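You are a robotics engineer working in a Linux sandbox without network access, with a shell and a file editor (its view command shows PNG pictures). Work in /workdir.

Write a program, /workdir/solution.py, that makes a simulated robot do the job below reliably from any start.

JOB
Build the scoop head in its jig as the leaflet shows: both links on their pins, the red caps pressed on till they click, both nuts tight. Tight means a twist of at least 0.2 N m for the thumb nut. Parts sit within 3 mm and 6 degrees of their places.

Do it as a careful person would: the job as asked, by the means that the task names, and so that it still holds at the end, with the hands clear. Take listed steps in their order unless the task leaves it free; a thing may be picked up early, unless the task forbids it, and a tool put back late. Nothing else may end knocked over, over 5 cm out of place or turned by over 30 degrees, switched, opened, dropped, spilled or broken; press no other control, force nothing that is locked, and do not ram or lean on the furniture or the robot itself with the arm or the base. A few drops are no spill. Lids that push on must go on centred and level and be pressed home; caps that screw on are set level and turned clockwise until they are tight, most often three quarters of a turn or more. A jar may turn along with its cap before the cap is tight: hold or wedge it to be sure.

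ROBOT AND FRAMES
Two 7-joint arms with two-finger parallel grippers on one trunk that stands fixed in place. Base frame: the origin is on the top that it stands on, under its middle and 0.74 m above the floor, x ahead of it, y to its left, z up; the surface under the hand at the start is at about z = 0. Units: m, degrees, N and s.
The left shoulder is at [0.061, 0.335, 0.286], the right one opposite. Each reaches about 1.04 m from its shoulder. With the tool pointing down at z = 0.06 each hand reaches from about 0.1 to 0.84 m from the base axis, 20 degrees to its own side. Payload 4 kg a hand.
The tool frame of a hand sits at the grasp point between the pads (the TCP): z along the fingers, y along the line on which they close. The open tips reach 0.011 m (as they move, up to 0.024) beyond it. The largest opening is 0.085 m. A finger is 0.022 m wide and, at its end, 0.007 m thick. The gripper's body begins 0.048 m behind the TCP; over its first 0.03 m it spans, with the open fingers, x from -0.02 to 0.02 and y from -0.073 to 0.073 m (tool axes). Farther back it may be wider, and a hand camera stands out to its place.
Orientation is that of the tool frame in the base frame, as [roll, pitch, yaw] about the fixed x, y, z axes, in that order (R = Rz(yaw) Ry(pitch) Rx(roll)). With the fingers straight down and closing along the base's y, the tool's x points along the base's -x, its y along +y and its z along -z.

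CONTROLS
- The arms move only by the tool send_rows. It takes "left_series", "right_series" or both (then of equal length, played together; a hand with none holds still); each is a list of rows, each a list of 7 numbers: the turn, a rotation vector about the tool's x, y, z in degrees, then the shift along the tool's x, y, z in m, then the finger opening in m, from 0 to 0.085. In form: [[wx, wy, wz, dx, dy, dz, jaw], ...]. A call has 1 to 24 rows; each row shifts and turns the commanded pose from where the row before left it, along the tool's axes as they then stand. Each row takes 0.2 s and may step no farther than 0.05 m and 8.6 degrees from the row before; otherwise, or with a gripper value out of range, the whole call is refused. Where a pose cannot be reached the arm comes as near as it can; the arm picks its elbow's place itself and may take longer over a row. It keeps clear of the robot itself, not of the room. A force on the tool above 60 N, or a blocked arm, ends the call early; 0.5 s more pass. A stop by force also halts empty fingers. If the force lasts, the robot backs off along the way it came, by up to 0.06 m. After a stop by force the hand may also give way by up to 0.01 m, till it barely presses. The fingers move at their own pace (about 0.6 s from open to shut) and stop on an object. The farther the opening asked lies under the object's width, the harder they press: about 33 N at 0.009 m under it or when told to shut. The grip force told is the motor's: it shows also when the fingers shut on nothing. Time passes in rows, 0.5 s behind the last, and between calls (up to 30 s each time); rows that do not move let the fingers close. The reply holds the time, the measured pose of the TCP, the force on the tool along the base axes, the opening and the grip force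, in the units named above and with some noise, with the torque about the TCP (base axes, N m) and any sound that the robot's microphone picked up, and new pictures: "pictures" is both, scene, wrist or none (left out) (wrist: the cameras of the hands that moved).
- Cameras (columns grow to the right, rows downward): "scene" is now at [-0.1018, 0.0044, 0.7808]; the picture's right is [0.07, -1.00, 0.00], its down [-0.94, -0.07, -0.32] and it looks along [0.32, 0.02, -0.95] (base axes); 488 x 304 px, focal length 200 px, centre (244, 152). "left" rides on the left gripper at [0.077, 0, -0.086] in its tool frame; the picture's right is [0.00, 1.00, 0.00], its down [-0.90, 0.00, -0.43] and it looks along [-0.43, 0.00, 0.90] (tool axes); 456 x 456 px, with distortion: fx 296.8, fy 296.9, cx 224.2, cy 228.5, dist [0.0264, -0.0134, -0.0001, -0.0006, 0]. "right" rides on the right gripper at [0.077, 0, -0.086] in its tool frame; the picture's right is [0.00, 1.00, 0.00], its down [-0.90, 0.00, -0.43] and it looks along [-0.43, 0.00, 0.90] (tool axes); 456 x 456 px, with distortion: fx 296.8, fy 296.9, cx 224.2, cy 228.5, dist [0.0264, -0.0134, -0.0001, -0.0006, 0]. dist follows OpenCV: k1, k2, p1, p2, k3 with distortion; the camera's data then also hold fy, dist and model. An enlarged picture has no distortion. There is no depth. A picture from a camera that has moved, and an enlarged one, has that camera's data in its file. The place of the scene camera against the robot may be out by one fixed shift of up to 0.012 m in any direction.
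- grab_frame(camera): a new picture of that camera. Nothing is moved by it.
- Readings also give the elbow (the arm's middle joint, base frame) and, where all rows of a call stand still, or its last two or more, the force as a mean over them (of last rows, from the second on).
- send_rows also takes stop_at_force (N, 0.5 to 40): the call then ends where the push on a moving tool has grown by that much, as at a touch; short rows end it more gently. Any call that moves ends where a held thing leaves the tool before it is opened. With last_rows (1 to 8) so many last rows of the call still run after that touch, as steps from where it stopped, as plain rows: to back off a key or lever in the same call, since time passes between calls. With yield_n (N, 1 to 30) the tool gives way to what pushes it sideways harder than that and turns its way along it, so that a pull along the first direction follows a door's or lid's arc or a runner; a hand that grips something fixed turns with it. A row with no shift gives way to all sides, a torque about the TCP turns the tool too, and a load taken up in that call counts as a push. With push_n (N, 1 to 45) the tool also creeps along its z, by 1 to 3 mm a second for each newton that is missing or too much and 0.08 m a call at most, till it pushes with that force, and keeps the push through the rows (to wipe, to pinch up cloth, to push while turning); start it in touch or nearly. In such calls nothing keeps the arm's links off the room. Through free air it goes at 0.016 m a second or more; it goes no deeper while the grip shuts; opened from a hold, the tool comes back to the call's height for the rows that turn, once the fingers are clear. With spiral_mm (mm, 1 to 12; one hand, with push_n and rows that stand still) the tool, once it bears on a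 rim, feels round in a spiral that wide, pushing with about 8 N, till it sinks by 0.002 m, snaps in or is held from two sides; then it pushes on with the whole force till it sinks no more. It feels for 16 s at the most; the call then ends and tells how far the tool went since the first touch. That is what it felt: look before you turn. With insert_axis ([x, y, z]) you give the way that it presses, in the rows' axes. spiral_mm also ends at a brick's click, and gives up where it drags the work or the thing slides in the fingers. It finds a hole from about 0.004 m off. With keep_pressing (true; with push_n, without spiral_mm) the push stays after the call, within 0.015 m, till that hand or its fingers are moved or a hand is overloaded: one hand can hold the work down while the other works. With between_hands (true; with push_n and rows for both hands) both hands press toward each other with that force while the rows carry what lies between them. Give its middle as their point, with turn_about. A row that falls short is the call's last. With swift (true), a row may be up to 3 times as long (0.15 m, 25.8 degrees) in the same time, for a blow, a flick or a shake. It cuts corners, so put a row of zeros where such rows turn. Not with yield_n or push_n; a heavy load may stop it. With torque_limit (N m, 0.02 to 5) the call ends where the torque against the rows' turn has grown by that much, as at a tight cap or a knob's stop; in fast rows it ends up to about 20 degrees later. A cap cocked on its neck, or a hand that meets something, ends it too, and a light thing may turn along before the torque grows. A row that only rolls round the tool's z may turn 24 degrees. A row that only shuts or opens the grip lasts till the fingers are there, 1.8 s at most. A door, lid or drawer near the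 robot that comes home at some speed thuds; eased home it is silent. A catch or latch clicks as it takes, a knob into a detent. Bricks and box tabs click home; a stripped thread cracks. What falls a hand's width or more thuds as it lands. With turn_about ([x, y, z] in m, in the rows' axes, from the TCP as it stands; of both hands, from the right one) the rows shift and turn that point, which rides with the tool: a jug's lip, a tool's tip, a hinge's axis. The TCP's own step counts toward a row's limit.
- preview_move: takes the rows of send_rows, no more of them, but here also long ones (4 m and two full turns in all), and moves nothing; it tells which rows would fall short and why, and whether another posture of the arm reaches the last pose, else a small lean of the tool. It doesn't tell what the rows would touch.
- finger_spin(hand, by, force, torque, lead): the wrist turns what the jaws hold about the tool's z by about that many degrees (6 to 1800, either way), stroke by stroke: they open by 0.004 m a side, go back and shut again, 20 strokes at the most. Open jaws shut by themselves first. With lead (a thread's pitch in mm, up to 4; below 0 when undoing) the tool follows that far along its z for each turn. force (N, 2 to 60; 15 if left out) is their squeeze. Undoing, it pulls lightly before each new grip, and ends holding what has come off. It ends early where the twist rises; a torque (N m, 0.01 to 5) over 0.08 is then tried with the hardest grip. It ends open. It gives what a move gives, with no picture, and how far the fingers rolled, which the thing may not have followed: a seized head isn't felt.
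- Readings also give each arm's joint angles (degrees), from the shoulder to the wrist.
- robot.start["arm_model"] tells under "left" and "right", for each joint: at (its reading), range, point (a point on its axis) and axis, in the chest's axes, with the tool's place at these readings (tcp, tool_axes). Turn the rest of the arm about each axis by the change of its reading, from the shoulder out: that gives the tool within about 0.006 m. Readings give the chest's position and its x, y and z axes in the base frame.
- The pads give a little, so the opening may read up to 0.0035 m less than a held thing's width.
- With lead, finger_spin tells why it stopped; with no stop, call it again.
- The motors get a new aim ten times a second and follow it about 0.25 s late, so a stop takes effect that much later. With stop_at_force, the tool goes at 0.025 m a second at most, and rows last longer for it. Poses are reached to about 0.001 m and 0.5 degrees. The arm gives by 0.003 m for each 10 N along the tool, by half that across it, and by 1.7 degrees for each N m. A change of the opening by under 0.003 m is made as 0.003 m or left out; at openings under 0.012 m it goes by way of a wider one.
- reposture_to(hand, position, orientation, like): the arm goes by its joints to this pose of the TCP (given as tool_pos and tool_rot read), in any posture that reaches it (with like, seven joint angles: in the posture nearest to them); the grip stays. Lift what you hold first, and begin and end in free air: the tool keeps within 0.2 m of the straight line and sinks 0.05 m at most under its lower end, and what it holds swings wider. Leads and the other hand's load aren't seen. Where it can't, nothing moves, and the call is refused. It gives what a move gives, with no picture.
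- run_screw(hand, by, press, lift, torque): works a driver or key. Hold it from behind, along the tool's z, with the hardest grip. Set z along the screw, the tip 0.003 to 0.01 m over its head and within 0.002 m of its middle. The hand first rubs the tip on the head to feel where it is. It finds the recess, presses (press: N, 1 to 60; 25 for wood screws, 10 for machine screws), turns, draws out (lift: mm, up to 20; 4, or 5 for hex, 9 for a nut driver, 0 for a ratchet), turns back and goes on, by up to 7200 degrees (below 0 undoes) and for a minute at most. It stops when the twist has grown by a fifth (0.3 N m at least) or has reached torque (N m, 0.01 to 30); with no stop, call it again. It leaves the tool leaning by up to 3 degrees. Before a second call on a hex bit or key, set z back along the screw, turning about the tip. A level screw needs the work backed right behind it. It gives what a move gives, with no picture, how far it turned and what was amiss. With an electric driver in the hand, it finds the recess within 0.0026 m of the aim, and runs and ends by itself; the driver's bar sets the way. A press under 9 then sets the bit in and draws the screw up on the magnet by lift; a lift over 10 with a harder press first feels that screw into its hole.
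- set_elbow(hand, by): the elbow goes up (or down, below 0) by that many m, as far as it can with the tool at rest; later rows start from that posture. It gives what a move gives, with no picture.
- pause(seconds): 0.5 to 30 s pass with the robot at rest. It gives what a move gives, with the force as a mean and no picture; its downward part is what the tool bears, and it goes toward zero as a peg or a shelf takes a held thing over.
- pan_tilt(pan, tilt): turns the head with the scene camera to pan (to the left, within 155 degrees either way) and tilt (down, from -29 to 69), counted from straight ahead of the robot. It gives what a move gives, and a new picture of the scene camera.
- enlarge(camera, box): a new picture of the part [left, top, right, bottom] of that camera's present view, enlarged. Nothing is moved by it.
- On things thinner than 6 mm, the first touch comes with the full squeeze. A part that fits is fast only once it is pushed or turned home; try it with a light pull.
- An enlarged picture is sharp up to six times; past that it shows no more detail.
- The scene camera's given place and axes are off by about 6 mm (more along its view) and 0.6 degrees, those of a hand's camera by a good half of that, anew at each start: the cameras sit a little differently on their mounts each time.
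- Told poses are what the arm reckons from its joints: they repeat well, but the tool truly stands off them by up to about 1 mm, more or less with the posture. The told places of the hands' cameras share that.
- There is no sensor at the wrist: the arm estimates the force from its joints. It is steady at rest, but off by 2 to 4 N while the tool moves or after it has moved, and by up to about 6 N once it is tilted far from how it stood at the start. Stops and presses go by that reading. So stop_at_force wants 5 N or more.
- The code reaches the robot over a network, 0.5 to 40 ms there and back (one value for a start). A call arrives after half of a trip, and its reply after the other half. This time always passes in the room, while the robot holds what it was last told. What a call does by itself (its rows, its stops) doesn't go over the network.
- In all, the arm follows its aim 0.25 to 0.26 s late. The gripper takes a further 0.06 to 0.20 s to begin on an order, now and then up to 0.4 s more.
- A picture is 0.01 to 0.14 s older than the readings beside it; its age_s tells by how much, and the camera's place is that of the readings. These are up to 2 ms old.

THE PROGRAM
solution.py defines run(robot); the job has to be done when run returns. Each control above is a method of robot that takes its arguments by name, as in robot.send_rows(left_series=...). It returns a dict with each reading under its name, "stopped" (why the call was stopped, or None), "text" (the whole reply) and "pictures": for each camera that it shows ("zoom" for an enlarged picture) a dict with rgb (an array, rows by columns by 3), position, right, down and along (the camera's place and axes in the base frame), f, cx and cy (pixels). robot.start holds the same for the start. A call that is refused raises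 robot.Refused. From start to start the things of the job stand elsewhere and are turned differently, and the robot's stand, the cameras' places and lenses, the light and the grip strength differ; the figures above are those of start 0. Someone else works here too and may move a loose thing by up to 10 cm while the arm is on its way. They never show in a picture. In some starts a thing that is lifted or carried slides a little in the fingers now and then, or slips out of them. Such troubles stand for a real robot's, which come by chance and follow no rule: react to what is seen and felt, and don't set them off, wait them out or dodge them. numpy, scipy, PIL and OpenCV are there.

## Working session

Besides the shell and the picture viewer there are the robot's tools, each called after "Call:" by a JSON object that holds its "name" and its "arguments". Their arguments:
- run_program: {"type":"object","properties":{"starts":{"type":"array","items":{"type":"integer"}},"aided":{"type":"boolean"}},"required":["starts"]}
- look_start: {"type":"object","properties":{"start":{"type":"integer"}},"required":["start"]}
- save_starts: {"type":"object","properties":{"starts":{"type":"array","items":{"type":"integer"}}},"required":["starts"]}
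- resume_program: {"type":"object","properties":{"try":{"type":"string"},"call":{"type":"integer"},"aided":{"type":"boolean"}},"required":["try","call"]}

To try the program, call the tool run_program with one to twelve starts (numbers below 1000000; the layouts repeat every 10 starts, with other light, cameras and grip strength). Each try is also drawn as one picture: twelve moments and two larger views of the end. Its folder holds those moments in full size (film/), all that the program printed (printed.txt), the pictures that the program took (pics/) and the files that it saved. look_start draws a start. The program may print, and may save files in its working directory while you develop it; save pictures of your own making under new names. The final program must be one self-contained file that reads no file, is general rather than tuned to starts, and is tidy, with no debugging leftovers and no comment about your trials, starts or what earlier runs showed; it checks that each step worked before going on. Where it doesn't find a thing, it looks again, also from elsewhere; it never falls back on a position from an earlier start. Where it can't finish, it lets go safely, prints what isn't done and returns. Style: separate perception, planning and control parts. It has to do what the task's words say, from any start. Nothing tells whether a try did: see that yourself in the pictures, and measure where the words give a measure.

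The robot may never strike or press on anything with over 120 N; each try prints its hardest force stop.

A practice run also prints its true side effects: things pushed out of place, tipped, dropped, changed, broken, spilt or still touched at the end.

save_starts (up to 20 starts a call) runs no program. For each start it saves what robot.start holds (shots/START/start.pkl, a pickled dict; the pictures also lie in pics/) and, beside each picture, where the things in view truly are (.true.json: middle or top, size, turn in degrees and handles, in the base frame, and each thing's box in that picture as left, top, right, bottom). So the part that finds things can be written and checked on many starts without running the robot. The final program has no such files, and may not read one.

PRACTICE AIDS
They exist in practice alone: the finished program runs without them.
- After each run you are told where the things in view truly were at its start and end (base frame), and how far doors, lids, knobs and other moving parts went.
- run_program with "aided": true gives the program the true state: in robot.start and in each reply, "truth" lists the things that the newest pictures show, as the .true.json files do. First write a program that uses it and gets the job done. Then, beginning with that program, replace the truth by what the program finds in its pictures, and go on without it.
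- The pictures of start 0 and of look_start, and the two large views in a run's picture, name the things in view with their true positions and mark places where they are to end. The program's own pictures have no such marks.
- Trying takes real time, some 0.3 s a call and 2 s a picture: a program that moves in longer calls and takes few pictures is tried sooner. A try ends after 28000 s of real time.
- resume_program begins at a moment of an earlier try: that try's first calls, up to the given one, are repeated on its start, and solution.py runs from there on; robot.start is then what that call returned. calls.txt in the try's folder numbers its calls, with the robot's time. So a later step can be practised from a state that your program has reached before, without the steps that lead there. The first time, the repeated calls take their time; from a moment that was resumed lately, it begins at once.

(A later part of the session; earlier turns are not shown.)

```bash
cd /workdir; cat src/50_planning.py
```

```text
SAFE_LEVEL = 112.0      # above the jig and all loose things
SAFE_INSET = 200.0      # from the table's edge, so that a part that falls stays on it
WIDE_MARGIN, NARROW_MARGIN = 16.0, 5.0


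class Room:
    """What one arm has to keep clear of, and by what margin."""

    def __init__(self, arm, scene, other_arm, margin, leave_out=()):
        self.arm, self.table, self.misses, self.margin = arm, scene.table, scene.misses, margin
        self.balls = np.r_[MAST + (0, 0, 0, 0.6 * margin), HEAD, other_arm + (0, 0, 0, margin)]
        self.column = arm.column + (0, 0, 0, 0.7 * margin)
        self.tall = Solids()
        if scene.leaflet:
            behind = carry(inv(scene.table.pose), carry(scene.leaflet.pose, (0, 1000, 0)))
            side = abs(behind[:2]).argmax()
            facing = turn(2, 90 * side + (0 if behind[side] > 0 else 180))
            wall = Solids.prism(rectangle(scene.table.half[side] + 5, 3000, -3000, 3000), -1000, 3000)
            self.tall = scene.leaflet.solids.grown(margin) + wall.moved(scene.table.pose @ facing)
        self.low = solids_of([thing for thing in scene.loose if thing not in leave_out] + scene.assembly())

    def clearance(self, tool, hand, elbow=None):
        """The room to spare from tall things; `hand` is the hand with its load, as balls."""
        hand = carry_balls(tool, hand)
        body = np.r_[hand, self.arm.limb_balls(tool, elbow)[2:]]
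        return min(ball_gap(body, self.balls), ball_gap(hand, self.column), lowest(tool, PALM) - self.margin,
                   float((self.tall.distance(body[:, :3]) - body[:, 3]).min()),
                   float(self.table.inset(tool[:3, 3])) + 130)

    def low_clearance(self, tool, hand):
        """The distance from the jig and the loose things."""
        hand = carry_balls(tool, hand)
        hand = hand[hand[:, 2] - hand[:, 3] < SAFE_LEVEL + 20]
        if not len(hand):
            return 50.0
        return float((self.low.distance(hand[:, :3]) - hand[:, 3]).min())

    def ease(self, tool, hand):
        """Above 0 where the arm can take this pose; the more the better."""
        slack = self.arm.slack(tool)
        return slack if slack < 0 else min(slack, self.clearance(tool, hand))

    def groping_ease(self, tool, hand):
        """The same for a hand that feels its way: at a pinch, its fingertips may brush against things."""
        allowance = (self.margin == NARROW_MARGIN) * (NARROW_MARGIN + 4)
        return self.ease(tool, hand - np.outer(hand[:, 2] > -15, (0, 0, 0, allowance)))


def lowest(tool, balls):
    return float((carry(tool, balls[:, :3])[:, 2] - balls[:, 3]).min())


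def lifted(tool, hand, level=SAFE_LEVEL):
    """The pose, raised until the hand and its load are above that level."""
    return raised(tool, max(0.0, level - lowest(tool, hand)))


def leg_poses(arm, start, end, stride):
    """Poses from one polar place to another, no more than `stride` apart."""
    probe = [arm.from_polar(polar) for polar in np.linspace(start, end, 7)]
    steps = np.array([to_step(inv(a) @ b) for a, b in zip(probe, probe[1:])])
    length = max(np.linalg.norm(steps[:, :3], axis=1).max(), 5.5 * np.linalg.norm(steps[:, 3:], axis=1).max())
    return [arm.from_polar(polar) for polar in np.linspace(start, end, math.ceil(6 * length / stride) + 1)[1:]]


class Router:
    """Finds clear ways through the air from one pose to another. Its stops are polar places."""

    def __init__(self, room, start, goal, hand, inset):
        self.room, self.hand = room, hand
        self.least_inset = min(inset, *room.table.inset([start[:3, 3], goal[:3, 3]]) - 15)
        self.start, self.goal = room.arm.to_polar(start), room.arm.to_polar(goal)
        self.least = min(0.0, room.ease(start, hand) - 1)
        self.least_low = min(10.0, room.low_clearance(start, hand) - 1, room.low_clearance(goal, hand) - 1)
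        self.verdicts = {}

    def free(self, pose):
        return (self.room.table.inset(pose[:3, 3]) >= self.least_inset and self.room.ease(pose, self.hand) >= self.least
                and self.room.low_clearance(pose, self.hand) >= self.least_low)

    def clear(self, here, there):
        key = here.tobytes(), there.tobytes()
        if key not in self.verdicts:
            poses = leg_poses(self.room.arm, here, there, 20)[::-1]
            self.verdicts[key] = (all(map(self.free, poses[::4] + poses[2::4] + poses[1::2]))
                                  and self.room.arm.smooth(poses + [self.room.arm.from_polar(here)]))
        return self.verdicts[key]

    def plain_stops(self):
        """The direct way, then ways up, round at some radius, and down."""
        a, b = self.start, self.goal
        yield [a, b]
        for height, radius, turn_first in itertools.product((0, 175, 230, 330), (None, 275, 400, 560), (0, 1)):
            up, over = a.copy(), b.copy()
            up[2] = over[2] = max(height, a[2], b[2])
            attitude = (over if turn_first else up)[3:]
            yield [a, up, np.r_[up[0], radius or up[1], up[2], attitude],
                   np.r_[over[0], radius or over[1], up[2], attitude], over, b]

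    def winding_stops(self):
        """Ways by random places, joined up from both ends."""
        random = np.random.default_rng(0)
        ends = np.array([self.start, self.goal])
        trees = [[[end]] for end in ends]
        for _ in range(250):
            blend = ends[0] + (ends[1] - ends[0]) * np.clip(random.uniform(-0.3, 1.3, 6), 0, 1)
            spot = blend + random.normal(0, 1, 6) * (12, 70, 0, 5, 5, 35) + (0, 0, random.uniform(0, 330), 0, 0, 0)
            if random.random() < 0.4:
                spot[1], spot[3:5] = random.uniform(170, 330), 0
            if abs(spot[5]) > 178 or not self.free(self.room.arm.from_polar(spot)):
                continue
            links = [next((path for path in sorted(tree, key=lambda path: np.linalg.norm(
                (path[-1] - spot) * (6, 1, 1, 5, 5, 2)) + 100 * len(path))[:3] if self.clear(path[-1], spot)), None)
                for tree in trees]
            if all(links):
                yield links[0] + [spot] + links[1][::-1]
                return
            for tree, link in zip(trees, links):
                tree += [link + [spot]] if link else []

    def legs(self, thorough):
        if self.free(self.room.arm.from_polar(self.goal)):
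            for stops in itertools.chain(self.plain_stops(), self.winding_stops() if thorough else ()):
                legs = [(here, there) for here, there in zip(stops, stops[1:]) if abs(here - there).max() > 0.01]
                if all(self.clear(*leg) for leg in legs):
                    return legs
        return None


def find_route(room, start, goal, hand, loaded, thorough=True):
    """A clear way through the air as a list of legs, each a list of poses; or None.

    A load is carried slowly and, if that can be done, well inside the table's edge.
    """
    for inset in (SAFE_INSET, 80, -np.inf) if loaded else [-np.inf]:
        legs = Router(room, start, goal, hand, inset).legs(thorough and inset < 0)
        if legs is not None:
            return [leg_poses(room.arm, *leg, 35 if loaded else 45) for leg in legs]
    return None


def way_up(room, start, hand):
    """A pose beside this one and a pose in free air above that, clear of anything overhead; or None."""
    least = min(0.0, room.groping_ease(start, hand) - 1)
    for aside in np.concatenate([[(0, 0)]] + [circle(0, 0, reach, 12) for reach in (15, 30, 50, 80, 120)]):
        out = shift(*aside) @ start
        top = lifted(out, hand)
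        slide = [shift(*aside * share) @ start for share in (0.2, 0.4, 0.6, 0.8, 1) if aside.any()]
        climb = [raised(out, by) for by in np.linspace(0, top[2, 3] - out[2, 3], 7)]
        if (room.ease(top, hand) > 0 and all(room.groping_ease(pose, hand) >= least for pose in climb + slide)
                and all(room.low_clearance(pose, hand) > 2 for pose in slide + climb * bool(slide))):
            return out, top
    return None


# ---- how to hold a part, and where to take it -------------------------------


@dataclass(eq=False)
class Hold:
    """A way to hold a part."""
    pose: np.ndarray    # of the tool, in the part's frame
    width: float
    cost: float
    rest: np.ndarray    # of the part on the table, when it is let go


LEANS = [0] + [sign * lean for lean in (15, 25, 35, 45, 55, 62) for sign in (1, -1)]
HANDOVER_PLAY, STAND_OFF = 16.0, shift(z=-70)


def pinch(point, yaw, lean, rise, width):
    """The tool's pose with a point between the pads, `rise` above their lowest corner."""
    tip = tip_reach(width)
    x, z = 0.0, tip - rise
    if lean:
        # The middle of the level line across the pad.
        s, c = math.sin(math.radians(abs(lean))), math.cos(math.radians(lean))
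        along_tip = min(2 * PAD_HALF_WIDTH, rise / s)
        x, z = np.sign(lean) * (PAD_HALF_WIDTH - along_tip / 2), tip - (2 * rise - along_tip * s) / c / 2
    return shift(*point) @ turn(2, yaw) @ turn(1, lean) @ DOWN @ shift(-x, 0, -z)


def holds(shape, grips, leans):
    """The ways to hold a part that stands upright; the tool leans about its closing axis."""
    spots = [(grip, spot) for grip in grips for spot in grip.spots]
    for (rank, (grip, spot)), lean in itertools.product(enumerate(spots), leans):
        for yaw in grip.yaws if shape.symmetry else [0]:
            pose = pinch((*spot, grip.top - 0.4 * grip.depth), yaw, lean, 0.6 * grip.depth, grip.width)
            if clear_of(shape, pose, [grip.width + (3 if grip is shape.grip else 8)]):
                cost = 4 * rank + abs(lean) / 2 + 8 * (grip is not shape.grip) + 3 * (yaw and shape in JAWS.values())
                yield Hold(pose, grip.width, cost, np.eye(4))


def clamps(shape):
    """Where the fingers can shut on a part however it lies: a point, their closing line and the width."""
    for grip in shape.grips:
        for (x, y), side in itertools.product(grip.spots * (grip.yaws == ACROSS), (1, -1)[:1 + bool(shape.symmetry)]):
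            for z in {round(grip.top - 4.5), round(grip.top / 2), round(min(grip.top / 2, 6))}:
                yield (x, y, z), (0, side, 0), grip.width
            for edge in (1, -1) * bool(shape.symmetry):
                yield (x, y + edge * (grip.width / 2 - 5), grip.top / 2), (0, 0, side), grip.top


def clear_of(shape, pose, openings):
    """Whether the hand, at this pose in a part's frame, can open that far without touching the part."""
    hand = carry_balls(pose, np.concatenate([PALM, *map(finger_balls, openings)]))
    return (shape.solids.distance(hand[:, :3]) - hand[:, 3]).min() > 0


def rest_for(part, pose, width, turning):
    """How to put down a toppled part that is held like that, and the cost of it; or None.

    If it is to be turned, it is stood up if it can be. Else a round part is laid on its side, and any other
    stays as it was.
    """
    shape = part.shape
    for tilt in ((0,) if shape.symmetry else (0, 90, -90)) * turning:
        rest = tipped(shape, turn(1, tilt))
        lean, fall = 180 - lean_of(rest @ pose), max(0.0, 0.5 - lowest(rest @ pose, finger_balls(width)))
        if lean < 57 and lowest(rest @ pose, PALM) > 22 and fall < 7:
            return raised(rest, fall), lean ** 2 / 200 + fall + 60 * bool(tilt)
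    if shape.symmetry or not turning:
        return tipped(shape, shift(*shape.centre - part.centre) @ part.pose), 60
    return None


def righting_holds(part, turning):
    """The ways to take a toppled part."""
    shape = part.shape
    floor = max(0.0, carry(part.pose, shape.corners)[:, 2].min())
    for (point, line, width), lean, depth in itertools.product(clamps(shape), LEANS, (6, 3)):
        x, y, z = part.pose[:3, :3] @ line
        if abs(z) > 0.6:
            continue
        roll = math.degrees(math.asin(z))
        frame = flat(*carry(part.pose, point), math.degrees(math.atan2(-x, y))) @ turn(0, roll)
        fingers = np.r_[finger_balls(width), finger_balls(width + 12)]
        rise = depth + min(0.0, lowest(frame @ pinch((0, 0, 0), 0, lean, depth, width), fingers) - floor - 1.5)
        pose = inv(part.pose) @ frame @ pinch((0, 0, 0), 0, lean, rise, width)
        if rise > (-1 if shape.symmetry else 1.5) and clear_of(shape, pose, (width + 3, width + HANDOVER_PLAY)):
            if ending := rest_for(part, pose, width, turning):
                cost = (lean ** 2 + 3 * roll ** 2) / 200 + 2 * (6 - rise) + math.dist(point, shape.centre) / 10
                yield Hold(pose, width, cost + ending[1], ending[0])


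def same_turns(shape):
    """The turns that leave a part as it was."""
    return [turn(2, yaw) for yaw in range(0, 360, shape.symmetry or 15)]


def landing_ease(room, tool, opening, least_gap):
    """How well the hand can come down the last few centimetres to this pose, or below 0."""
    hand = hand_balls(opening)
    ease = room.groping_ease(tool, hand)
    if ease < 0:
        return ease
    return min(ease, 15, 5 * (min(room.low_clearance(raised(tool, by), hand) for by in (0, 8, 20, 40)) - least_gap))


@dataclass(eq=False)
class Plan:
    """A part, the arm that takes it and how, and the pose that the part is to be given."""
    part: Thing
    arm: ArmModel
    spin: np.ndarray
    hold: Hold
    opening: float
    merit: float = 0.0
    goal: np.ndarray = None
    direct: bool = True     # whether the goal is the seat, or a better place to take the part from
    onward: Hold = None     # how the other hand takes the part over, if the goal is in the air

    @property
    def grasp(self):
        return self.part.pose @ self.spin @ self.hold.pose

    @property
    def hover(self):
        """The pose above the grasp with the fingertips just clear of the part."""
        top = carry(self.part.pose, self.part.shape.corners)[:, 2].max()
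        return lifted(self.grasp, finger_balls(self.opening), top + 10)

    @property
    def delivery(self):
        return self.goal @ self.hold.pose


def merit_of(room, plan):
    """How good a grasp is, or None if the hand gets to it neither from above nor from the side."""
    hand, grasp = hand_balls(plan.opening), plan.grasp
    misses = sum(much_alike(miss, grasp) for miss in room.misses)
    ease = landing_ease(room, grasp, plan.opening, 1.0)
    if ease <= 0 or misses > 2:
        return None
    overhead = room.ease(lifted(grasp, hand), hand)
    if overhead <= 0 and (room.groping_ease(plan.hover, hand) <= 0 or not way_up(room, plan.hover, hand)):
        return None
    return (min(ease, max(overhead, 0)) + 3 * min(room.ease(grasp, hand), 0) + (plan.opening - plan.hold.width) / 2
            - plan.hold.cost - 12 * misses)


def grasps(room, part, ways):
    """The plans with which this arm can take a part where it lies. Each way is a turn of the part and a hold."""
    for spin, hold in ways:
        for play in (12, 6):
            plan = Plan(part, room.arm, spin, hold, hold.width + play)
            if (merit := merit_of(room, plan)) is not None:
                yield replace(plan, merit=merit)
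                break


def varied(plans):
    """The plans by merit, without those whose grasp is much like that of a better one."""
    kept = []
    for plan in sorted(plans, key=lambda plan: -plan.merit):
        if not any(much_alike(plan.grasp, grasp) for grasp in kept):
            kept.append(plan.grasp)
            yield plan


def all_ways(part, turning=True):
    """The ways to take a part, however it lies; a toppled one is to be turned, or only to be moved."""
    shape = part.shape
    if not part.toppled:
        return list(itertools.product(same_turns(shape), holds(shape, shape.grips, LEANS)))
    level = turn(2, 0 if shape.symmetry else math.degrees(math.atan2(part.pose[2, 1], part.pose[2, 0])))
    flips = [np.eye(4), shape.half_turns[0]][:1 + shape.reversible]
    spins = [level @ spin @ flip for spin in same_turns(shape)[::2] for flip in flips]
    return [(spin, hold) for spin in spins for hold in righting_holds(Thing(shape, part.pose @ spin), turning)]


def placings(room, shape, place, hold, play, least_gap):
    """The poses in which a held part can be put down there, each with its ease, the best first.

    A round part may be turned in any way.
    """
    hand, found = np.r_[hand_balls(hold.width + play), carry_balls(inv(hold.pose), shape.balls)], []
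    for spin in same_turns(shape)[:1 if shape.symmetry else None]:
        pose = place @ spin @ hold.rest
        tool = pose @ hold.pose
        ease = room.ease(lifted(tool, hand), hand)
        if ease > 0 and (ease := min(ease, landing_ease(room, tool, hold.width + play, least_gap))) > 0:
            found.append((ease + 0.05 * room.arm.slack(tool), pose))
    return sorted(found, key=lambda item: -item[0])


def seatings(room, shape, seat):
    """The upright holds with which this arm can seat a part, each with the part's pose for it."""
    return [(replace(hold, cost=hold.cost - ease), goal) for hold in holds(shape, [shape.grip], [0])
            for ease, goal in placings(room, shape, seat, hold, 1, -0.6)[:1]]


def direct_plans(room, part, ways):
    """The ways for this arm to take a part from above and put it straight in its seat."""
    for hold, goal in [] if part.toppled else ways:
        for plan in grasps(room, part, itertools.product(same_turns(part.shape), [hold])):
            yield replace(plan, goal=goal)


def free_poses(scene, part, near):
    """Poses on the bare table with room all round the part; those near a point and far from the edge first."""
    shape = part.shape
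    own = (part.solids.distance(scene.cells + (0, 0, part.centre[2])) < 25) & (part in scene.loose)
    taken = cKDTree(scene.cells[~(scene.bare | own & scene.seen) | (scene.table.inset(scene.cells) < 40), :2])
    things = solids_of([thing for thing in scene.loose if thing is not part] + scene.assembly() + scene.backdrop())
    outline = shape.balls[::3, :3] * (1, 1, 0)
    spots = scene.cells[taken.query(scene.cells[:, :2])[0] > 38][::3]
    costs = np.hypot(*(spots - near)[:, :2].T) + 3 * np.maximum(SAFE_INSET - scene.table.inset(spots), 0)
    for spot in spots[np.argsort(costs)]:
        for yaw in range(0, shape.symmetry or 1, 30):
            pose = flat(*spot, yaw) @ shift(*-shape.centre[:2])
            points = carry(pose, outline)
            if taken.query(points[:, :2])[0].min() > 28 and things.distance(points + (0, 0, 4)).min() > 30:
                yield pose


def meetings(giver, taker, shape, hold):
    """Upright holds by which the taker can get a part from the giver, each with a pose in the air for that."""
    def sweep(way):
        return np.concatenate([carry_balls(way.pose @ shift(z=-back), hand_balls(way.width + HANDOVER_PLAY))
                               for back in (0, 20, 40)])

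    def ease(pose, onward):
        sides = [(room, pose @ way.pose @ off, hand_balls(way.width + HANDOVER_PLAY))
                 for room, way in ((giver, hold), (taker, onward)) for off in (np.eye(4), STAND_OFF)]
        slack = min(room.arm.slack(tool) for room, tool, _ in sides)
        if slack < 10:
            return slack - 10
        limbs = ball_gap(*(room.arm.limb_balls(tool) for room, tool, _ in sides[::2]))
        return min(slack, limbs - 60, *(room.clearance(tool, hand) for room, tool, hand in sides))

    x, y, _ = taker.arm.shoulder - giver.arm.shoulder
    frames = [flat(ahead, 0, 230, math.degrees(math.atan2(y, x)) + yaw) @ turn(1, pitch) @ turn(0, roll)
              for ahead, yaw, pitch, roll in itertools.product((280, 400, 520), (0, 30, -30), (0, 25, -25), ALL_ROUND)]
    grips = [grip for grip in shape.grips if grip.yaws == ACROSS]
    for onward in sorted(holds(shape, grips, LEANS[:9]), key=lambda onward: onward.cost):
        balls = sweep(onward)
        if ball_gap(sweep(hold), balls) > 8 and (shape.solids.distance(balls[:, :3]) - balls[:, 3]).min() > 2:
            facing = np.eye(4)
            facing[:3, :3] = Rotation.align_vectors([(1, 0, 0)], [(hold.pose - onward.pose)[:3, 2]])[0].as_matrix()
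            poses = [frame @ facing @ shift(*-(hold.pose + onward.pose)[:3, 3] / 2) for frame in frames]
            eases = [ease(pose, onward) for pose in poses]
            if max(eases) > 5:
                yield onward, poses[np.argmax(eases)]


def staging_plans(rooms, scene, part, handy, turning):
    """Ways to move a part to a place at which one of the arms can take it by one of its `handy` holds."""
    shape, ways = part.shape, all_ways(part, turning)
    options = [(room, plan) for room in rooms for plan in itertools.islice(varied(grasps(room, part, ways)), 4)]

    def good_place(pose):
        return any(plan.merit + plan.hold.cost > 18 for room, best in zip(rooms, handy)
                   for plan in grasps(room, Thing(shape, pose), itertools.product(same_turns(shape), best[:2])))

    def goals(room, hold):
        """Where to put the part; if it does not stand there yet, a second move has to be able to turn it there."""
        lying = Thing(shape, tipped(shape, hold.rest))
        second = [way for way in all_ways(lying) if lean_of(way[1].rest) < max(1, lean_of(lying.pose) - 60)
                  ] if lying.toppled else []
        second = sorted(second, key=lambda way: way[1].cost)[:6]
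        for place in places:
            for ease, goal in placings(room, shape, place, hold, 8, 4):
                if ease > 5 and (not lying.toppled or any(
                        any(grasps(either, Thing(shape, tipped(shape, goal)), second)) for either in rooms)):
                    yield goal
                    break

    near = (2 * scene.jig.centre + part.centre) / 3
    places = list(itertools.islice(filter(good_place, free_poses(scene, part, near)), 40)) if options else []
    for room, plan in options:
        if shape.symmetry and lean_of(plan.hold.rest) > 1:
            endings = itertools.islice(meetings(room, rooms[room is rooms[0]], shape, plan.hold), 1)
        else:
            endings = ((None, goal) for goal in itertools.islice(goals(room, plan.hold), 2))
        for onward, goal in endings:
            yield replace(plan, goal=goal, direct=False, onward=onward)


def can_carry(room, plan):
    """Whether the hand gets to the part, up with it and over to the goal."""
    hand = np.r_[hand_balls(plan.hold.width), carry_balls(inv(plan.hold.pose), plan.part.shape.balls)]
    way = way_up(room, plan.hover, hand_balls(plan.opening)) and way_up(room, raised(plan.grasp, 8), hand)
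    return way is not None and find_route(room, way[-1], lifted(plan.delivery, hand), hand, False) is not None


# ---- where to look from, and where to wait ----------------------------------

def sight_line(slant):
    """A direction in the tool's frame in which the camera looks past the fingers."""
    return turn(1, -slant)[:3, 2]


def look_pose(mount, target, distance, attitude, slant):
    """The tool's pose from which the camera sees the target, `slant` away from along the tool."""
    return shift(*target) @ attitude @ shift(*-(mount[:3, 3] + distance * sight_line(slant)))


def attitudes(yaw_step, leans):
    """Attitudes of the tool, each leaning this much toward four sides."""
    for lean, yaw in itertools.product(leans, range(0, 360, yaw_step)):
        for axis, sign in itertools.product((0, 1), (1, -1)) if lean else [(0, 1)]:
            yield turn(2, yaw) @ turn(axis, sign * lean) @ DOWN


def sees(room, tool, mount, points, hand):
    """Which of the points the camera sees from there."""
    camera = tool @ mount
    seen = carry(inv(camera), points)
    inside = (abs(seen[:, :2]).max(1) < 0.68 * seen[:, 2]) & (seen[:, 2] < 480)
    balls = np.r_[room.balls, room.column, carry_balls(tool, hand[hand[:, 2] > -80][::4] + (0, 0, 0, 4))]
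    inside[inside] = ~(balls_hide(balls, camera[:3, 3], points[inside]) | room.tall.grown(4 - room.margin).hide(
        camera[:3, 3], points[inside]))
    return inside


def viewpoints(room, mount, hand, points, distance, candidates, slant=15.0):
    """Those of the candidate attitudes, as poses, from which the arm can safely look at the points."""
    for attitude in candidates:
        tool = lifted(look_pose(mount, points.mean(0), distance, attitude, slant), hand)
        if room.ease(tool, hand) > 3 and sees(room, tool, mount, points, hand).mean() > 0.8:
            yield tool


def look_attitudes(wish, points, screens, earlier):
    """Attitudes to look at some points from: near the wished one, but across the earlier lines of sight."""
    def cost(attitude):
        sight = carry(attitude, sight_line(15))
        spread = math.degrees(math.acos(min(1.0, max([0.7] + [sight @ ray / np.linalg.norm(ray) for ray in earlier]))))
        hidden = screens.hide(points.mean(0) - 225 * sight, points).mean()
        return angle_between(wish, attitude) / (1 + len(earlier)) + 180 - lean_of(attitude) - 4 * spread + 200 * hidden

    return sorted([shift(*-wish[:3, 3]) @ wish, *attitudes(30, (0, 20, 40))], key=cost)


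def spread_out(poses, count):
    """Some of the poses, with attitudes as unlike as can be."""
    chosen = poses[:1]
    while len(chosen) < min(count, len(poses)):
        chosen.append(max(poses, key=lambda pose: min(angle_between(pose, other) for other in chosen)
                          - 0.7 * (180 - lean_of(pose))))
    return chosen


def search_view(room, mount, hand, cells):
    """The pose from which this arm sees most of these cells, and which of them it sees."""
    best = None, np.zeros(len(cells), bool)
    for target in cells[::max(1, len(cells) // 14)]:
        for tool in viewpoints(room, mount, hand, target[None], 330, attitudes(60, (0, 25)), 10):
            seen = sees(room, tool, mount, cells, hand)
            seen[seen] = ~room.low.hide((tool @ mount)[:3, 3], cells[seen])
            if seen.sum() > best[1].sum():
                best = tool, seen
    return best


def waiting_poses(room, tool, hand, sweep, jig):
    """Poses that keep this arm clear of some balls, the best for staying out of the way first."""
    arm, now = room.arm, room.arm.to_polar(tool)
    rated = []
    for bearing, (radius, height), spin in itertools.product(
            range(-160, 161, 20), ((290, 260), (290, 340), (400, 340), (210, 440)), (0, 90, -90)):
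        pose = arm.from_polar([bearing, radius, height, 0, 0, spin])
        ease = room.ease(pose, hand)
        if ease > 5 and (gap := ball_gap(arm.body(pose, bulk(hand)), sweep)) > 25:
            rated.append((min(gap, 150) + min(apart(pose, jig), 520) / 3 + 3 * min(ease, 25)
                          - abs(bearing - now[0]) / 3 - abs(spin - now[5]) / 15, bearing, pose))
    rated.sort(key=lambda item: -item[0])
    return [pose for index, (_, bearing, pose) in enumerate(rated)
            if bearing not in [item[1] for item in rated[:index]]]
```

```bash
cd /workdir; cat src/70_job.py
```

```text
# =============================================================================
# The job
# =============================================================================

@dataclass
class Step:
    """One part of the leaflet's order. Poses and heights are in the jig's frame."""
    name: str
    shape: Shape
    seat: object                # gives the part's pose from the parts fitted so far
    entry: float                # the top of what it goes over
    finish: object              # what brings it home and lets go, once it is over its pins
    short: tuple = (0, 0, 0)    # where it is lowered to, counted from its seat
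    rests: bool = True          # whether it bears on something there


TIGHT, TIGHTENING = 0.3, 0.4    # N m, with a margin for the wrist's reckoning
FEELING_PATH = np.r_[[(0, 1.3), (0, 0), (0, -1.4), (1.3, 0), (-1.3, 0)], circle(0, 0, 2.5, 6)[:, ::-1],
                     circle(0, 0, 3.6, 8)[:, ::-1]]


def jaw_pin(fitted, side):
    return carry(fitted[JAWS[side].name].pose, (JAW_PIN[0], side * JAW_PIN[1], 0))[:2]


def slider_lag(fitted):
    """How far the slider stands behind its place."""
    return SLIDER_X - fitted["slider"].pose[0, 3] if "slider" in fitted else 0.0


def out_of_reach(fitted):
    """Whether the slider, which no link holds yet, stands too far back for one."""
    return slider_lag(fitted) > 1 and all(part.shape is not LINK for part in fitted.values())


def link_seat(fitted, side):
    """Between the slider's pin and the jaw's; it meets the jaw's first, and so stays within that one's play."""
    front, back = jaw_pin(fitted, side), carry(fitted["slider"].pose, (0, side * SLIDER_PIN_Y, 0))[:2]
    along = (front - back) / math.dist(front, back)
    half = np.clip(math.dist(front, back), LINK_SPAN - 1.2, LINK_SPAN + 1.2) / 2
    return flat(*front - along * half, LINK_LEVEL, math.degrees(math.atan2(along[1], along[0])))


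def leaflet_steps():
    sides, studs = {"left": 1, "right": -1}.items(), dict(zip(("front", "back"), STUD_XS)).items()
    pin_top = PLATE_TOP + JAW_PIN_TOP
    return [
        Step("left jaw", JAWS[1], lambda _: flat(0, PIVOT_Y, PLATE_TOP, 0.6), PIVOT_TOP, Job.let_go),
        Step("right jaw", JAWS[-1], lambda _: flat(0, -PIVOT_Y, PLATE_TOP, -0.6), PIVOT_TOP, Job.press_down,
             (0, 0, 7.5), rests=False),
        *(Step(f"{name} bush", BUSH, lambda _, x=x: shift(x, 0, BLOCK_TOP), STUD_TOP, Job.let_go)
          for name, x in studs),
        Step("slider", SLIDER, lambda fitted: shift(SLIDER_X - slider_lag(fitted), 0, BLOCK_TOP), STUD_TOP,
             Job.push_forward, (-4, 0, 0)),
        *(Step(f"{name} link", LINK, lambda fitted, s=side: link_seat(fitted, s), pin_top, Job.let_go)
          for name, side in sides),
        *(Step(f"{name} cap", CAP, lambda fitted, s=side: shift(*jaw_pin(fitted, s), CAP_LEVEL), pin_top,
               Job.snap_on, (0, 0, 1)) for name, side in sides),
        Step("cover", COVER, lambda _: shift(z=COVER_LEVEL), STUD_TOP, Job.let_go),
        *(Step(f"{name} nut", NUT, lambda _, x=x: shift(x, 0, NUT_LEVEL), STUD_TOP, Job.screw_down, (0, 0, 5.2))
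          for name, x in studs)]


class Worker:
    """Moves the hands about the table, looks for things and carries them."""

    def __init__(self, robot):
        self.rig = Rig(robot)
        view = self.rig.overview()
        self.scene = Scene(view)
        self.scene.update(view)
        self.margin = WIDE_MARGIN

    # ---- getting about ----

    def room(self, hand, leave_out=(), as_if_alone=False):
        other = self.rig.other(hand)
        return Room(hand.model, self.scene, other.model.column if as_if_alone else other.body, self.margin, leave_out)

    def route(self, hand, goal, as_if_alone=False, thorough=True):
        room = self.room(hand, as_if_alone=as_if_alone)
        return find_route(room, hand.tool, goal, hand.envelope, bool(hand.held), thorough)

    def go_over(self, hand, pose, also=np.empty((0, 4))):
        """Takes a hand through the air to a pose, or as near above it as is safe.

        The other arm makes way if it has to, also for the way down and for a line of sight, given as balls.
        """
        other, goal = self.rig.other(hand), lifted(pose, hand.envelope)
        if hand.model.posture(pose) is None or hand.model.posture(goal) is None:
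            raise Trouble(f"the {hand.name} arm does not reach that far")
        outline = bulk(hand.envelope)
        needed = np.r_[hand.model.body(pose, outline), hand.model.body(goal, outline), also]
        in_the_way = ball_gap(needed, other.body[len(other.model.column):]) < 10
        hand.tidy_posture(self.room(hand))
        route = None if in_the_way else self.route(hand, goal, thorough=False)
        if route is None and (route := self.route(hand, goal, as_if_alone=True)) is not None:
            sweep = np.concatenate([needed] + [hand.model.body(stop, outline) for leg in route for stop in leg[::-2]])
            if not self.make_way(other, sweep):
                route = self.route(hand, goal) if not in_the_way or self.make_way(other, needed) else None
        if route is None:
            raise Trouble(f"no way was found for the {hand.name} arm")
        hand.fly(route, self.room(hand))

    def make_way(self, hand, sweep):
        """Takes an arm out of the way of some balls. Returns whether it could."""
        hand.tidy_posture(self.room(hand))
        poses = waiting_poses(self.room(hand), hand.tool, hand.envelope, sweep,
                              (self.scene.jig or self.scene.table).pose)
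        for thorough, pose in itertools.product((False, True), poses[:5]):
            route = self.route(hand, pose, thorough=thorough)
            if route is not None:
                hand.fly(route, self.room(hand))
                hand.waiting = True
                return True
        return False

    # ---- looking ----

    def look(self, hand, thing, attitude, distance=225.0, screens=Solids(), earlier=()):
        """A wide view of a thing from about that attitude, past some screens and unlike the earlier views."""
        points = carry(thing.pose, thing.shape.marks[::5])
        candidates = look_attitudes(attitude, points, screens, [thing.centre - view.eye for view in earlier])
        for as_if_alone, choice in ((False, candidates[:10]), (True, candidates), (False, candidates[10:])):
            room = self.room(hand, as_if_alone=as_if_alone)
            for pose in itertools.islice(viewpoints(room, hand.mount, hand.outline, points, distance, choice), 3):
                with suppress(Trouble):
                    self.go_over(hand, pose, beads((pose @ hand.mount)[:3, 3], thing.centre, 20))
                    return hand.picture()
        raise Trouble(f"the {hand.name} hand found no place from which to see the {thing.shape.name}")

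    def calibrate(self, hand):
        """Learns how the hand's camera sits, from several views of the jig."""
        if hand.calibrated:
            return
        scene, sightings = self.scene, []
        points = carry(scene.jig.pose, at_height(rectangle(-130, 70, -40, 40), 20))
        poses = list(viewpoints(self.room(hand, as_if_alone=True), hand.mount, hand_balls(WIDEST_OPENING), points, 270,
                                attitudes(30, (0, 20, 35)), 10))
        hand.opening = WIDEST_OPENING
        for pose in sorted(spread_out(poses, 4), key=lambda pose: hand.model.to_polar(pose)[5]):
            with suppress(Trouble):
                self.go_over(hand, pose, beads((pose @ hand.mount)[:3, 3], scene.jig.centre, 40))
                fit = scene.sight_jig(hand.picture(), [fit.pose for _, fit in sightings[-1:]])
                if fit.support > 0.6:
                    sightings.append((hand.tool.copy(), fit))
        result = calibrate(hand.mount, sightings) if len(sightings) > 1 else None
        if result is None:
            scene.jig = scene.jig if sightings else None
            raise Trouble(f"the {hand.name} camera did not find the jig")
        before = scene.jig.centre
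        hand.mount, scene.jig.pose = result
        hand.calibrated = True
        if not self.rig.head_offset.any():
            self.rig.head_offset = (scene.jig.centre - before) * (1, 1, 0)
            scene.correct(self.rig.head_offset)

    def examine(self, hand, part):
        """Finds out from three sides whether this is a part, and how it lies. Returns the views."""
        scene, views, guess = self.scene, [], part.pose
        for _ in range(5):
            scene.update(self.look(hand, part, hand.tool, screens=solids_of(scene.assembly()), earlier=views))
            views = views[-2:] + [hand.picture(part.centre, part.shape.radius + 25)]
            support = scene.measure_fallen(views, part, guess)
            if support < 0.45:
                break
            if len(views) == 3 and support > 0.7:
                scene.confirm(part)
                return views
        scene.dismiss(part)
        raise Trouble(f"the {part.shape.name} is not where it seemed to be")

    def survey(self, view, shape):
        """Takes in a view. If a part of this kind is astray, examines whatever may be it."""
        scene = self.scene
        scene.update(view)
        if shape not in scene.astray:
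            return
        for part in [part for part in scene.of_kind(shape) if not part.sure] + scene.suspects(view, shape):
            for hand in sorted(self.rig.hands, key=lambda hand: math.dist(hand.model.shoulder, part.centre)):
                if not scene.knows(shape) and not scene.settled(part):
                    with suppress(Trouble):
                        self.calibrate(hand)
                        self.examine(hand, part)
            if not part.sure and not scene.knows(shape) and not scene.settled(part):
                scene.dismiss(part)

    def look_over(self, shape):
        """Looks at the parts of the table that do not count as seen, until this kind is found."""
        scene = self.scene
        bare_ground = scene.backdrop() + scene.assembly()[:shape not in scene.astray]
        scene.seen |= solids_of(bare_ground).distance(scene.cells + (0, 0, 5)) < 10
        while not scene.knows(shape) and not scene.seen.all():
            cells = np.flatnonzero(~scene.seen)
            spots = scene.spots()[cells]
            options = [(hand, *search_view(self.room(hand, as_if_alone=True), hand.mount, hand.outline, spots))
                       for hand in self.rig.hands]
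            hand, pose, seen = max(options, key=lambda option: option[2].sum())
            if seen.sum() < 3:
                break
            scene.seen[cells[seen]] = True
            with suppress(Trouble):
                self.go_over(hand, pose, beads((pose @ hand.mount)[:3, 3], spots[seen].mean(0), 50))
                self.survey(hand.picture(), shape)

    def search(self, shape):
        """Finds things of this kind: where none has looked yet, where the table is not bare, and at last anywhere."""
        scene = self.scene
        while self.rig.dropped:
            scene.lose(self.rig.dropped.pop())
        for attempt in range(4):
            if scene.knows(shape):
                break
            if attempt > 1:
                scene.decoys.clear()
                scene.astray |= {shape} - {JIG}
            if attempt or shape in scene.astray:
                self.survey(self.rig.overview(), shape)
            if attempt:
                scene.seen &= scene.bare & (attempt < 3)
            self.look_over(shape)
        if not (scene.jig if shape is JIG else scene.of_kind(shape)):
            raise GiveUp(f"the {shape.name} is nowhere to be seen")

    def look_at_part(self, hand, plan):
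        """Finds the plan's part again from close by. Returns it, and the views that show how it lies."""
        scene, part = self.scene, plan.part
        for _ in range(3):
            scene.update(self.look(hand, part, plan.grasp))
            before, part = part, scene.nearest(part.shape, part.centre, 150) or part
            if math.dist(part.centre, before.centre) < 50:
                break
        if part.sure or part.shape not in scene.astray:
            views = [hand.picture(part.centre, part.shape.radius + 14)]
            if scene.measure_loose(views, part, 0.85 if part.sure else 0.8):
                return part, views
        return part, self.examine(hand, part)

    def look_at_load(self, hand):
        """Measures how the part lies in the fingers. Returns the view, and whether it showed the part."""
        held = hand.held
        view = hand.picture(hand.load.centre, held.shape.radius + 14)
        fit = fit_held(view, held, hand.tool)
        shown = fit.support > 0.66
        if shown:
            held.pose = inv(hand.tool) @ fit.pose
        return view, shown

    # ---- choosing ----

    def plans(self, parts, seat, favourite):
        """Hands with plans to get one of these parts to the seat, then to better places; the best first."""
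        hands, shape = self.rig.hands, parts[0].shape
        hand_of = {hand.model: hand for hand in hands}

        def effort(plan):
            hand = hand_of[plan.arm]
            spins = [hand.model.to_polar(pose)[5] for pose in (hand.tool, plan.grasp, plan.delivery)]
            return (abs(np.diff(spins)).sum() / 20 + apart(plan.grasp, shift(*hand.model.shoulder)) / 60
                    + 8 * hand.waiting + 8 * (not hand.calibrated) - 30 * (hand is favourite) - plan.merit)

        rooms = {part: [self.room(hand, [part], True) for hand in hands] for part in parts}
        if seat is None:
            handy = [list(holds(shape, [shape.grip], [0]))] * len(hands)
        else:
            ways = [seatings(self.room(hand, parts, True), shape, self.scene.jig.pose @ seat) for hand in hands]
            handy = [sorted((hold for hold, _ in way), key=lambda hold: hold.cost) for way in ways]
            direct = [plan for part in parts for room, way in zip(rooms[part], ways)
                      for plan in direct_plans(room, part, way)]
            for plan in sorted(direct, key=effort)[:4]:
                yield hand_of[plan.arm], plan
        for part in sorted(parts, key=lambda part: part.toppled):
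            for turning in (True, False)[:1 + part.toppled]:
                for plan in sorted(staging_plans(rooms[part], self.scene, part, handy, turning), key=effort):
                    yield hand_of[plan.arm], plan

    def choose(self, groups, seat, favourite=None):
        """The best plan that can be carried out for the first group of parts that has one.

        The margins are narrowed only if there is none. Parts that cannot be taken at all are sought afresh.
        """
        for parts, self.margin in itertools.product(filter(None, groups), (WIDE_MARGIN, NARROW_MARGIN)):
            for hand, plan in itertools.islice(self.plans(parts, seat, favourite), 24):
                if can_carry(self.room(hand, [plan.part], True), plan):
                    return hand, plan
        for part in itertools.chain(*groups):
< truncated lines 287-295 >
...it once more, goes down and grips it."""
        scene, part, planned = self.scene, plan.part, plan.grasp
        view, least = hand.picture(part.centre, part.shape.radius + 12), 0.5 if part.sure else 0.6
        if not (scene.measure_loose([view], part, least) and scene.measure_loose([view] + views, part, least)
                and much_alike(plan.grasp, planned)):
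            raise Trouble(f"the {part.shape.name} does not lie as it did")
        hand.align(plan.hover)
        if hand.lower(hand.tool[2, 3] - plan.grasp[2, 3], 8):
            raise Trouble(f"the fingers met something at the {part.shape.name}")
        hand.take(part.shape, plan.hold, plan.grasp)
        scene.loose.remove(part)

    def pick(self, hand, plan, views):
        grasp, hover, hand.opening = plan.grasp, plan.hover, plan.opening
        way_in = way_up(self.room(hand, [plan.part], True), hover, hand_balls(plan.opening))
        beside = way_in[0] if way_in else hover
        self.scene.misses.append(grasp)
        self.go_over(hand, beside, hand.model.body(grasp, bulk(hand.envelope)))
        hand.via([beside, hover], 20)
        try:
            self.close_on(hand, plan, views)
        except Trouble:
            hand.via([hover, beside], 6)
            raise
        self.scene.misses.clear()
        hand.line(raised(hand.tool, 8), 4)
        hand.via(way_up(self.room(hand), hand.tool, hand.outline) or [], 15)
        hand.rise()
        hand.check_load()

    def hand_over(self, giver, plan):
        """Passes the held part to the other hand in the air, which can then put it down the right way up."""
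        taker, shape = self.rig.other(giver), plan.part.shape
        self.go_over(giver, plan.delivery)
        self.look_at_load(giver)
        grasp, taker.opening = giver.load.pose @ plan.onward.pose, plan.onward.width + HANDOVER_PLAY
        route = self.route(taker, grasp @ STAND_OFF)
        if route is None:
            raise Trouble(f"the hands found no way to pass the {shape.name}")
        taker.fly(route, self.room(taker))
        giver.check_load()
        try:
            if taker.line(grasp, 10, stop_at_force=10)["stopped"]:
                raise Trouble(f"the fingers met something at the {shape.name}")
            taker.take(shape, plan.onward, grasp)
            giver.release(HANDOVER_PLAY)
        finally:
            idle = giver if taker.held else taker
            idle.line(idle.tool @ STAND_OFF, 10)
        self.lay_aside(taker)
        if taker.held:
            raise Trouble(f"no place was found for the {shape.name}")

    def put_down(self, hand, pose):
        """Sets the held part on the table, after a look whether the place is still free."""
        held = hand.held
        self.go_over(hand, pose @ inv(held.pose))
        view = hand.picture()
        _, shown = self.look_at_load(hand)
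        view.blank_out(hand.load, 4)
        self.scene.update(view)
        goal = pose @ inv(held.pose)
        if self.room(hand).low_clearance(goal, hand.outline) < 3:
            raise Trouble(f"the place for the {held.shape.name} is taken")
        hand.line(raised(goal, 25), 20)
        if hand.lower(17, 8):
            raise Trouble(f"the {held.shape.name} met something on its way down")
        hand.lower(11, 6, 1.5)
        if not shown:
            self.scene.astray.add(held.shape)
        sure = shown and (lean_of(pose) > 1 or held.shape in self.scene.astray)
        self.scene.loose.append(Thing(held.shape, pose, sure))
        hand.release(8 if shown else 26)
        hand.rise(gently=16)

    def lay_aside(self, hand):
        """Puts the held part down at some free place."""
        room, load = self.room(hand, as_if_alone=True), hand.load
        goals = (goal for place in free_poses(self.scene, load, load.centre)
                 for ease, goal in placings(room, load.shape, place, hand.hold, 8, 4)[:1] if ease > 5)
        for goal in itertools.islice(goals, 0, 40, 8):
            with suppress(Trouble):
                self.put_down(hand, goal)
            if not hand.held:
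                return
            hand.rise()

    def fetch(self, shape, seat):
        """Gets a part of this kind into a hand that can seat it. Returns the hand and its plan.

        A part that has fallen on the jig is taken first, and what lies on top of a part is moved before it.
        """
        scene = self.scene
        for _ in range(8):
            self.search(shape)
            parts = [part for part in scene.of_kind(shape) if not scene.riders(part)]
            parts, goal = (parts, seat) if parts else (scene.riders(scene.of_kind(shape)[0])[:1], None)
            hand, plan = self.choose([[part for part in parts if scene.on_jig(part) == fallen]
                                      for fallen in (True, False)], goal)
            self.calibrate(hand)
            part, views = self.look_at_part(hand, plan)
            if scene.riders(part):
                continue
            taker, plan = self.choose([[part]], goal, hand)
            if taker is hand:
                self.pick(hand, plan, views)
                if plan.direct:
                    return hand, plan
                if plan.onward:
                    self.hand_over(hand, plan)
                else:
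                    self.put_down(hand, plan.goal)
        raise Trouble(f"the {shape.name} could not be brought to the jig")


class Job(Worker):
    """The steps of the leaflet."""

    def __init__(self, robot):
        super().__init__(robot)
        self.holds = {}     # by step, the hand that put the part in and its pose at that

    # ---- getting a part over its pins ----

    def landing(self, step, spin=0.0):
        """The pose in the jig that a part is lowered to; a round part may be turned as is handy."""
        return shift(*step.short) @ step.seat(self.scene.fitted) @ turn(2, 0 if step.shape.symmetry else spin)

    def aim(self, hand, step, spin):
        """Looks at the jig and the held part. Returns the tool's pose with the part lowered."""
        scene, held = self.scene, hand.held
        landing = self.landing(step, spin)
        aside = shift(y=14 * np.sign(landing[1, 3]) * (step.shape is LINK))
        self.go_over(hand, scene.jig.pose @ landing @ aside @ inv(held.pose))
        wide = hand.picture()
        close, shown = self.look_at_load(hand)
        if not shown or abs(to_step(hand.hold.pose @ held.pose)[3:]).max() > 10:
            raise Trouble(f"the {held.shape.name} lies askew in the fingers")
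        if not scene.measure_jig([wide, close], hand.load.solids):
            hand.calibrated = False
            raise Trouble("the jig is not where it was")
        if step.shape in (LINK, CAP):
            scene.measure_linkage([wide, close], hand.load.solids)
        if out_of_reach(scene.fitted):
            raise Trouble("the slider has slipped back")
        return scene.jig.pose @ self.landing(step, spin) @ inv(held.pose)

    def slide_on(self, hand, step, goal):
        """Lowers the part over its pins, feeling for them where it catches. Returns whether it is down."""
        def height():
            return hand.tool[2, 3] - goal[2, 3]

        leeway = 2.0 if step.shape is COVER else 4.0    # the part may have tilted a little in the fingers
        hand.lower(height() + 3 * step.rests, 8, 3)
        for way in np.diff(FEELING_PATH, axis=0, prepend=0):
            before = height()
            if before < leeway:
                break
            hand.feel(self.scene.jig.pose[:3, :2] @ way, 6)
            if 2 < height() < before - 1.5:
                hand.lower(height() + 3 * step.rests, 12, 3)
        hand.check_load()
        return height() < leeway

    def insert(self, hand, step, spin):
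        for _ in range(3):
            goal = self.aim(hand, step, spin)
            hand.line(lifted(goal, hand.outline), 20)
            hand.align(raised(goal, step.entry - self.landing(step)[2, 3] + 3))
            if self.slide_on(hand, step, goal):
                return
            hand.rise(gently=6)
        raise Trouble(f"the {step.name} did not go on")

    # ---- bringing it home ----

    def press(self, hand, step, force):
        """Pushes on a part with the fingertips, one on each side of any pin. Returns its height above its seat."""
        opening = 0.0 if step.shape in (CAP, LINK) else 9.0
        hand.set_opening(opening)
        top = (self.scene.jig.pose @ step.seat(self.scene.fitted))[2, 3] + step.shape.grip.top + tip_reach(opening)
        hand.lower(hand.tool[2, 3] - top + 1 + force / 4, force, 3)
        return hand.tool[2, 3] - top

    def let_go(self, hand, step):
        hand.release(6)

    def push_forward(self, hand, step=None):
        """Moves the slider along its slots until it stops against the bushes."""
        jig = self.scene.jig.pose
        hand.line(raised(hand.tool, 2))
        hand.line(jig @ shift(14) @ inv(jig) @ hand.tool, 1.5, stop_at_force=11)
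        hand.release(6)

    def close_up(self):
        """Grips the slider again where it lies, and pushes it forward."""
        hand, pose = self.holds["slider"]
        hand.opening = SLIDER.grip.width + 10
        self.go_over(hand, pose)
        hand.align(raised(pose, 20))
        if hand.lower(19, 8):
            raise Trouble("the fingers met something at the slider")
        hand.set_opening(0)
        self.push_forward(hand)
        self.scene.fitted["slider"].pose = shift(SLIDER_X, 0, BLOCK_TOP)
        hand.rise(gently=16)

    def press_down(self, hand, step):
        """Lets go of a jaw that leaves the fingers no room, and pushes it the rest of the way."""
        hand.release(3)
        hand.line(raised(hand.tool, step.shape.grip.depth + 4), 5)
        self.press(hand, step, 10)

    def snap_on(self, hand, step):
        """Presses a cap until it is heard to click."""
        for _ in range(3):
            if not self.rig.heard_click():
                hand.lower(5, 12, 1.5)
        hand.release(6)

    def screw_down(self, hand, step):
        """Turns a nut down its stud until it is tight."""
        seated = raised(self.scene.jig.pose @ step.seat(self.scene.fitted) @ hand.hold.pose, 2)
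        hand.line(raised(hand.tool, 1))
        for _ in range(8):
            hand.spin(TIGHTENING)
            hand.line(seated @ turn(2, yaw_of(inv(seated) @ hand.tool) - 90))
            if hand.wring(TIGHTENING) >= TIGHT:
                return
        raise GiveUp(f"the {step.name} did not get tight")

    def put_in(self, hand, step, spin):
        self.rig.sounds.clear()
        self.insert(hand, step, spin)
        self.holds[step.name] = hand, hand.tool.copy()
        step.finish(self, hand, step)
        self.scene.fitted[step.name] = Thing(step.shape, step.seat(self.scene.fitted))
        hand.rise(gently=16)

    # ---- checking it ----

    def seen_in_place(self, hand, step):
        scene, attitude = self.scene, hand.tool
        part = scene.fitted[step.name]
        for side in (0, 50, -50):
            with suppress(Trouble):
                view = self.look(hand, Thing(part.shape, scene.jig.pose @ part.pose), turn(2, side) @ attitude, 170)
                scene.measure_jig([view])
                scene.measure_linkage([view])
                seat = step.seat(scene.fitted)
                fit = scene.measure_fitted([view], part, part.pose, firmness(1, 1, 1, 0.3, 0.3, 1))
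                if fit.support > 0.55 and apart(fit.pose, seat) < 2.5 and abs(fit.pose[2, 3] - seat[2, 3]) < 2:
                    return True
        return False

    def check(self, step):
        """Makes sure that a part is home, after a push if need be. If it is not, it counts as loose again."""
        scene, (hand, pose) = self.scene, self.holds[step.name]
        if (step.shape is not CAP or self.rig.heard_click()) and self.seen_in_place(hand, step):
            return
        self.go_over(hand, pose)
        height = self.press(hand, step, 30 if step.shape is CAP else 12)
        hand.rise(gently=8)
        fast = step.shape is NUT or step.shape is CAP and self.rig.heard_click()
        if abs(height) > 2 or not (fast or self.seen_in_place(hand, step)):
            part = scene.fitted.pop(step.name)
            stray = Thing(part.shape, raised(scene.jig.pose @ part.pose, max(height, 0)))
            scene.lose(stray)
            scene.loose.append(stray)
            raise Trouble(f"the {step.name} is not in its place")

    # ---- the whole job ----

    def do(self, step):
        self.search(JIG)
        if any(hand.held for hand in self.rig.hands):
            raise Trouble("a hand is not free")
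        if step.name not in self.scene.fitted:
            if out_of_reach(self.scene.fitted):
                self.close_up()
            hand, plan = self.fetch(step.shape, self.landing(step))
            self.put_in(hand, step, yaw_of(inv(self.scene.jig.pose) @ plan.goal))
        self.check(step)

    def recover(self):
        """Brings the hands up into free air, with nothing in them."""
        for hand in self.rig.hands:
            with suppress(Trouble):
                hand.rise(gently=8 * (lowest(hand.tool, hand.outline) < SAFE_LEVEL - 5))
                if hand.held:
                    self.lay_aside(hand)

    def stand_back(self):
        """Takes both arms away from the middle of the table and looks at it afresh."""
        for hand in self.rig.hands:
            with suppress(Trouble):
                self.make_way(hand, beads((100, 0, 300), (600, 0, 300), 120))
        self.scene.forget()
        self.scene.update(self.rig.overview())

    def persist(self, step):
        """Tries a step until it has worked."""
        for attempt in range(14):
            try:
                self.margin = WIDE_MARGIN if attempt < 5 else NARROW_MARGIN
                return self.do(step)
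            except Trouble as trouble:
                print(f"{step.name}: {trouble}")
                self.recover()
                if attempt % 3 == 2:
                    self.stand_back()
        raise GiveUp(f"the {step.name} could not be put in")

    def report(self, steps):
        """Looks once more at the caps and the cover, which keep all other parts in."""
        hand, _ = self.holds[steps[-1].name]
        unseen = [step.name for step in steps if step.shape in (CAP, COVER) and not self.seen_in_place(hand, step)]
        print(f"All parts went in, but these do not show now: {', '.join(unseen)}." if unseen
              else "The scoop head is built.")

    def run(self):
        steps, done = leaflet_steps(), 0
        try:
            for step in steps:
                self.persist(step)
                done += 1
            self.report(steps)
        except Exception as reason:
            print(f"Stopped: {reason}. Not done: {', '.join(step.name for step in steps[done:])}.")
            self.recover()
        for hand in self.rig.hands:
            with suppress(Trouble):
                hand.rise(180)


def run(robot):
    Job(robot).run()
```

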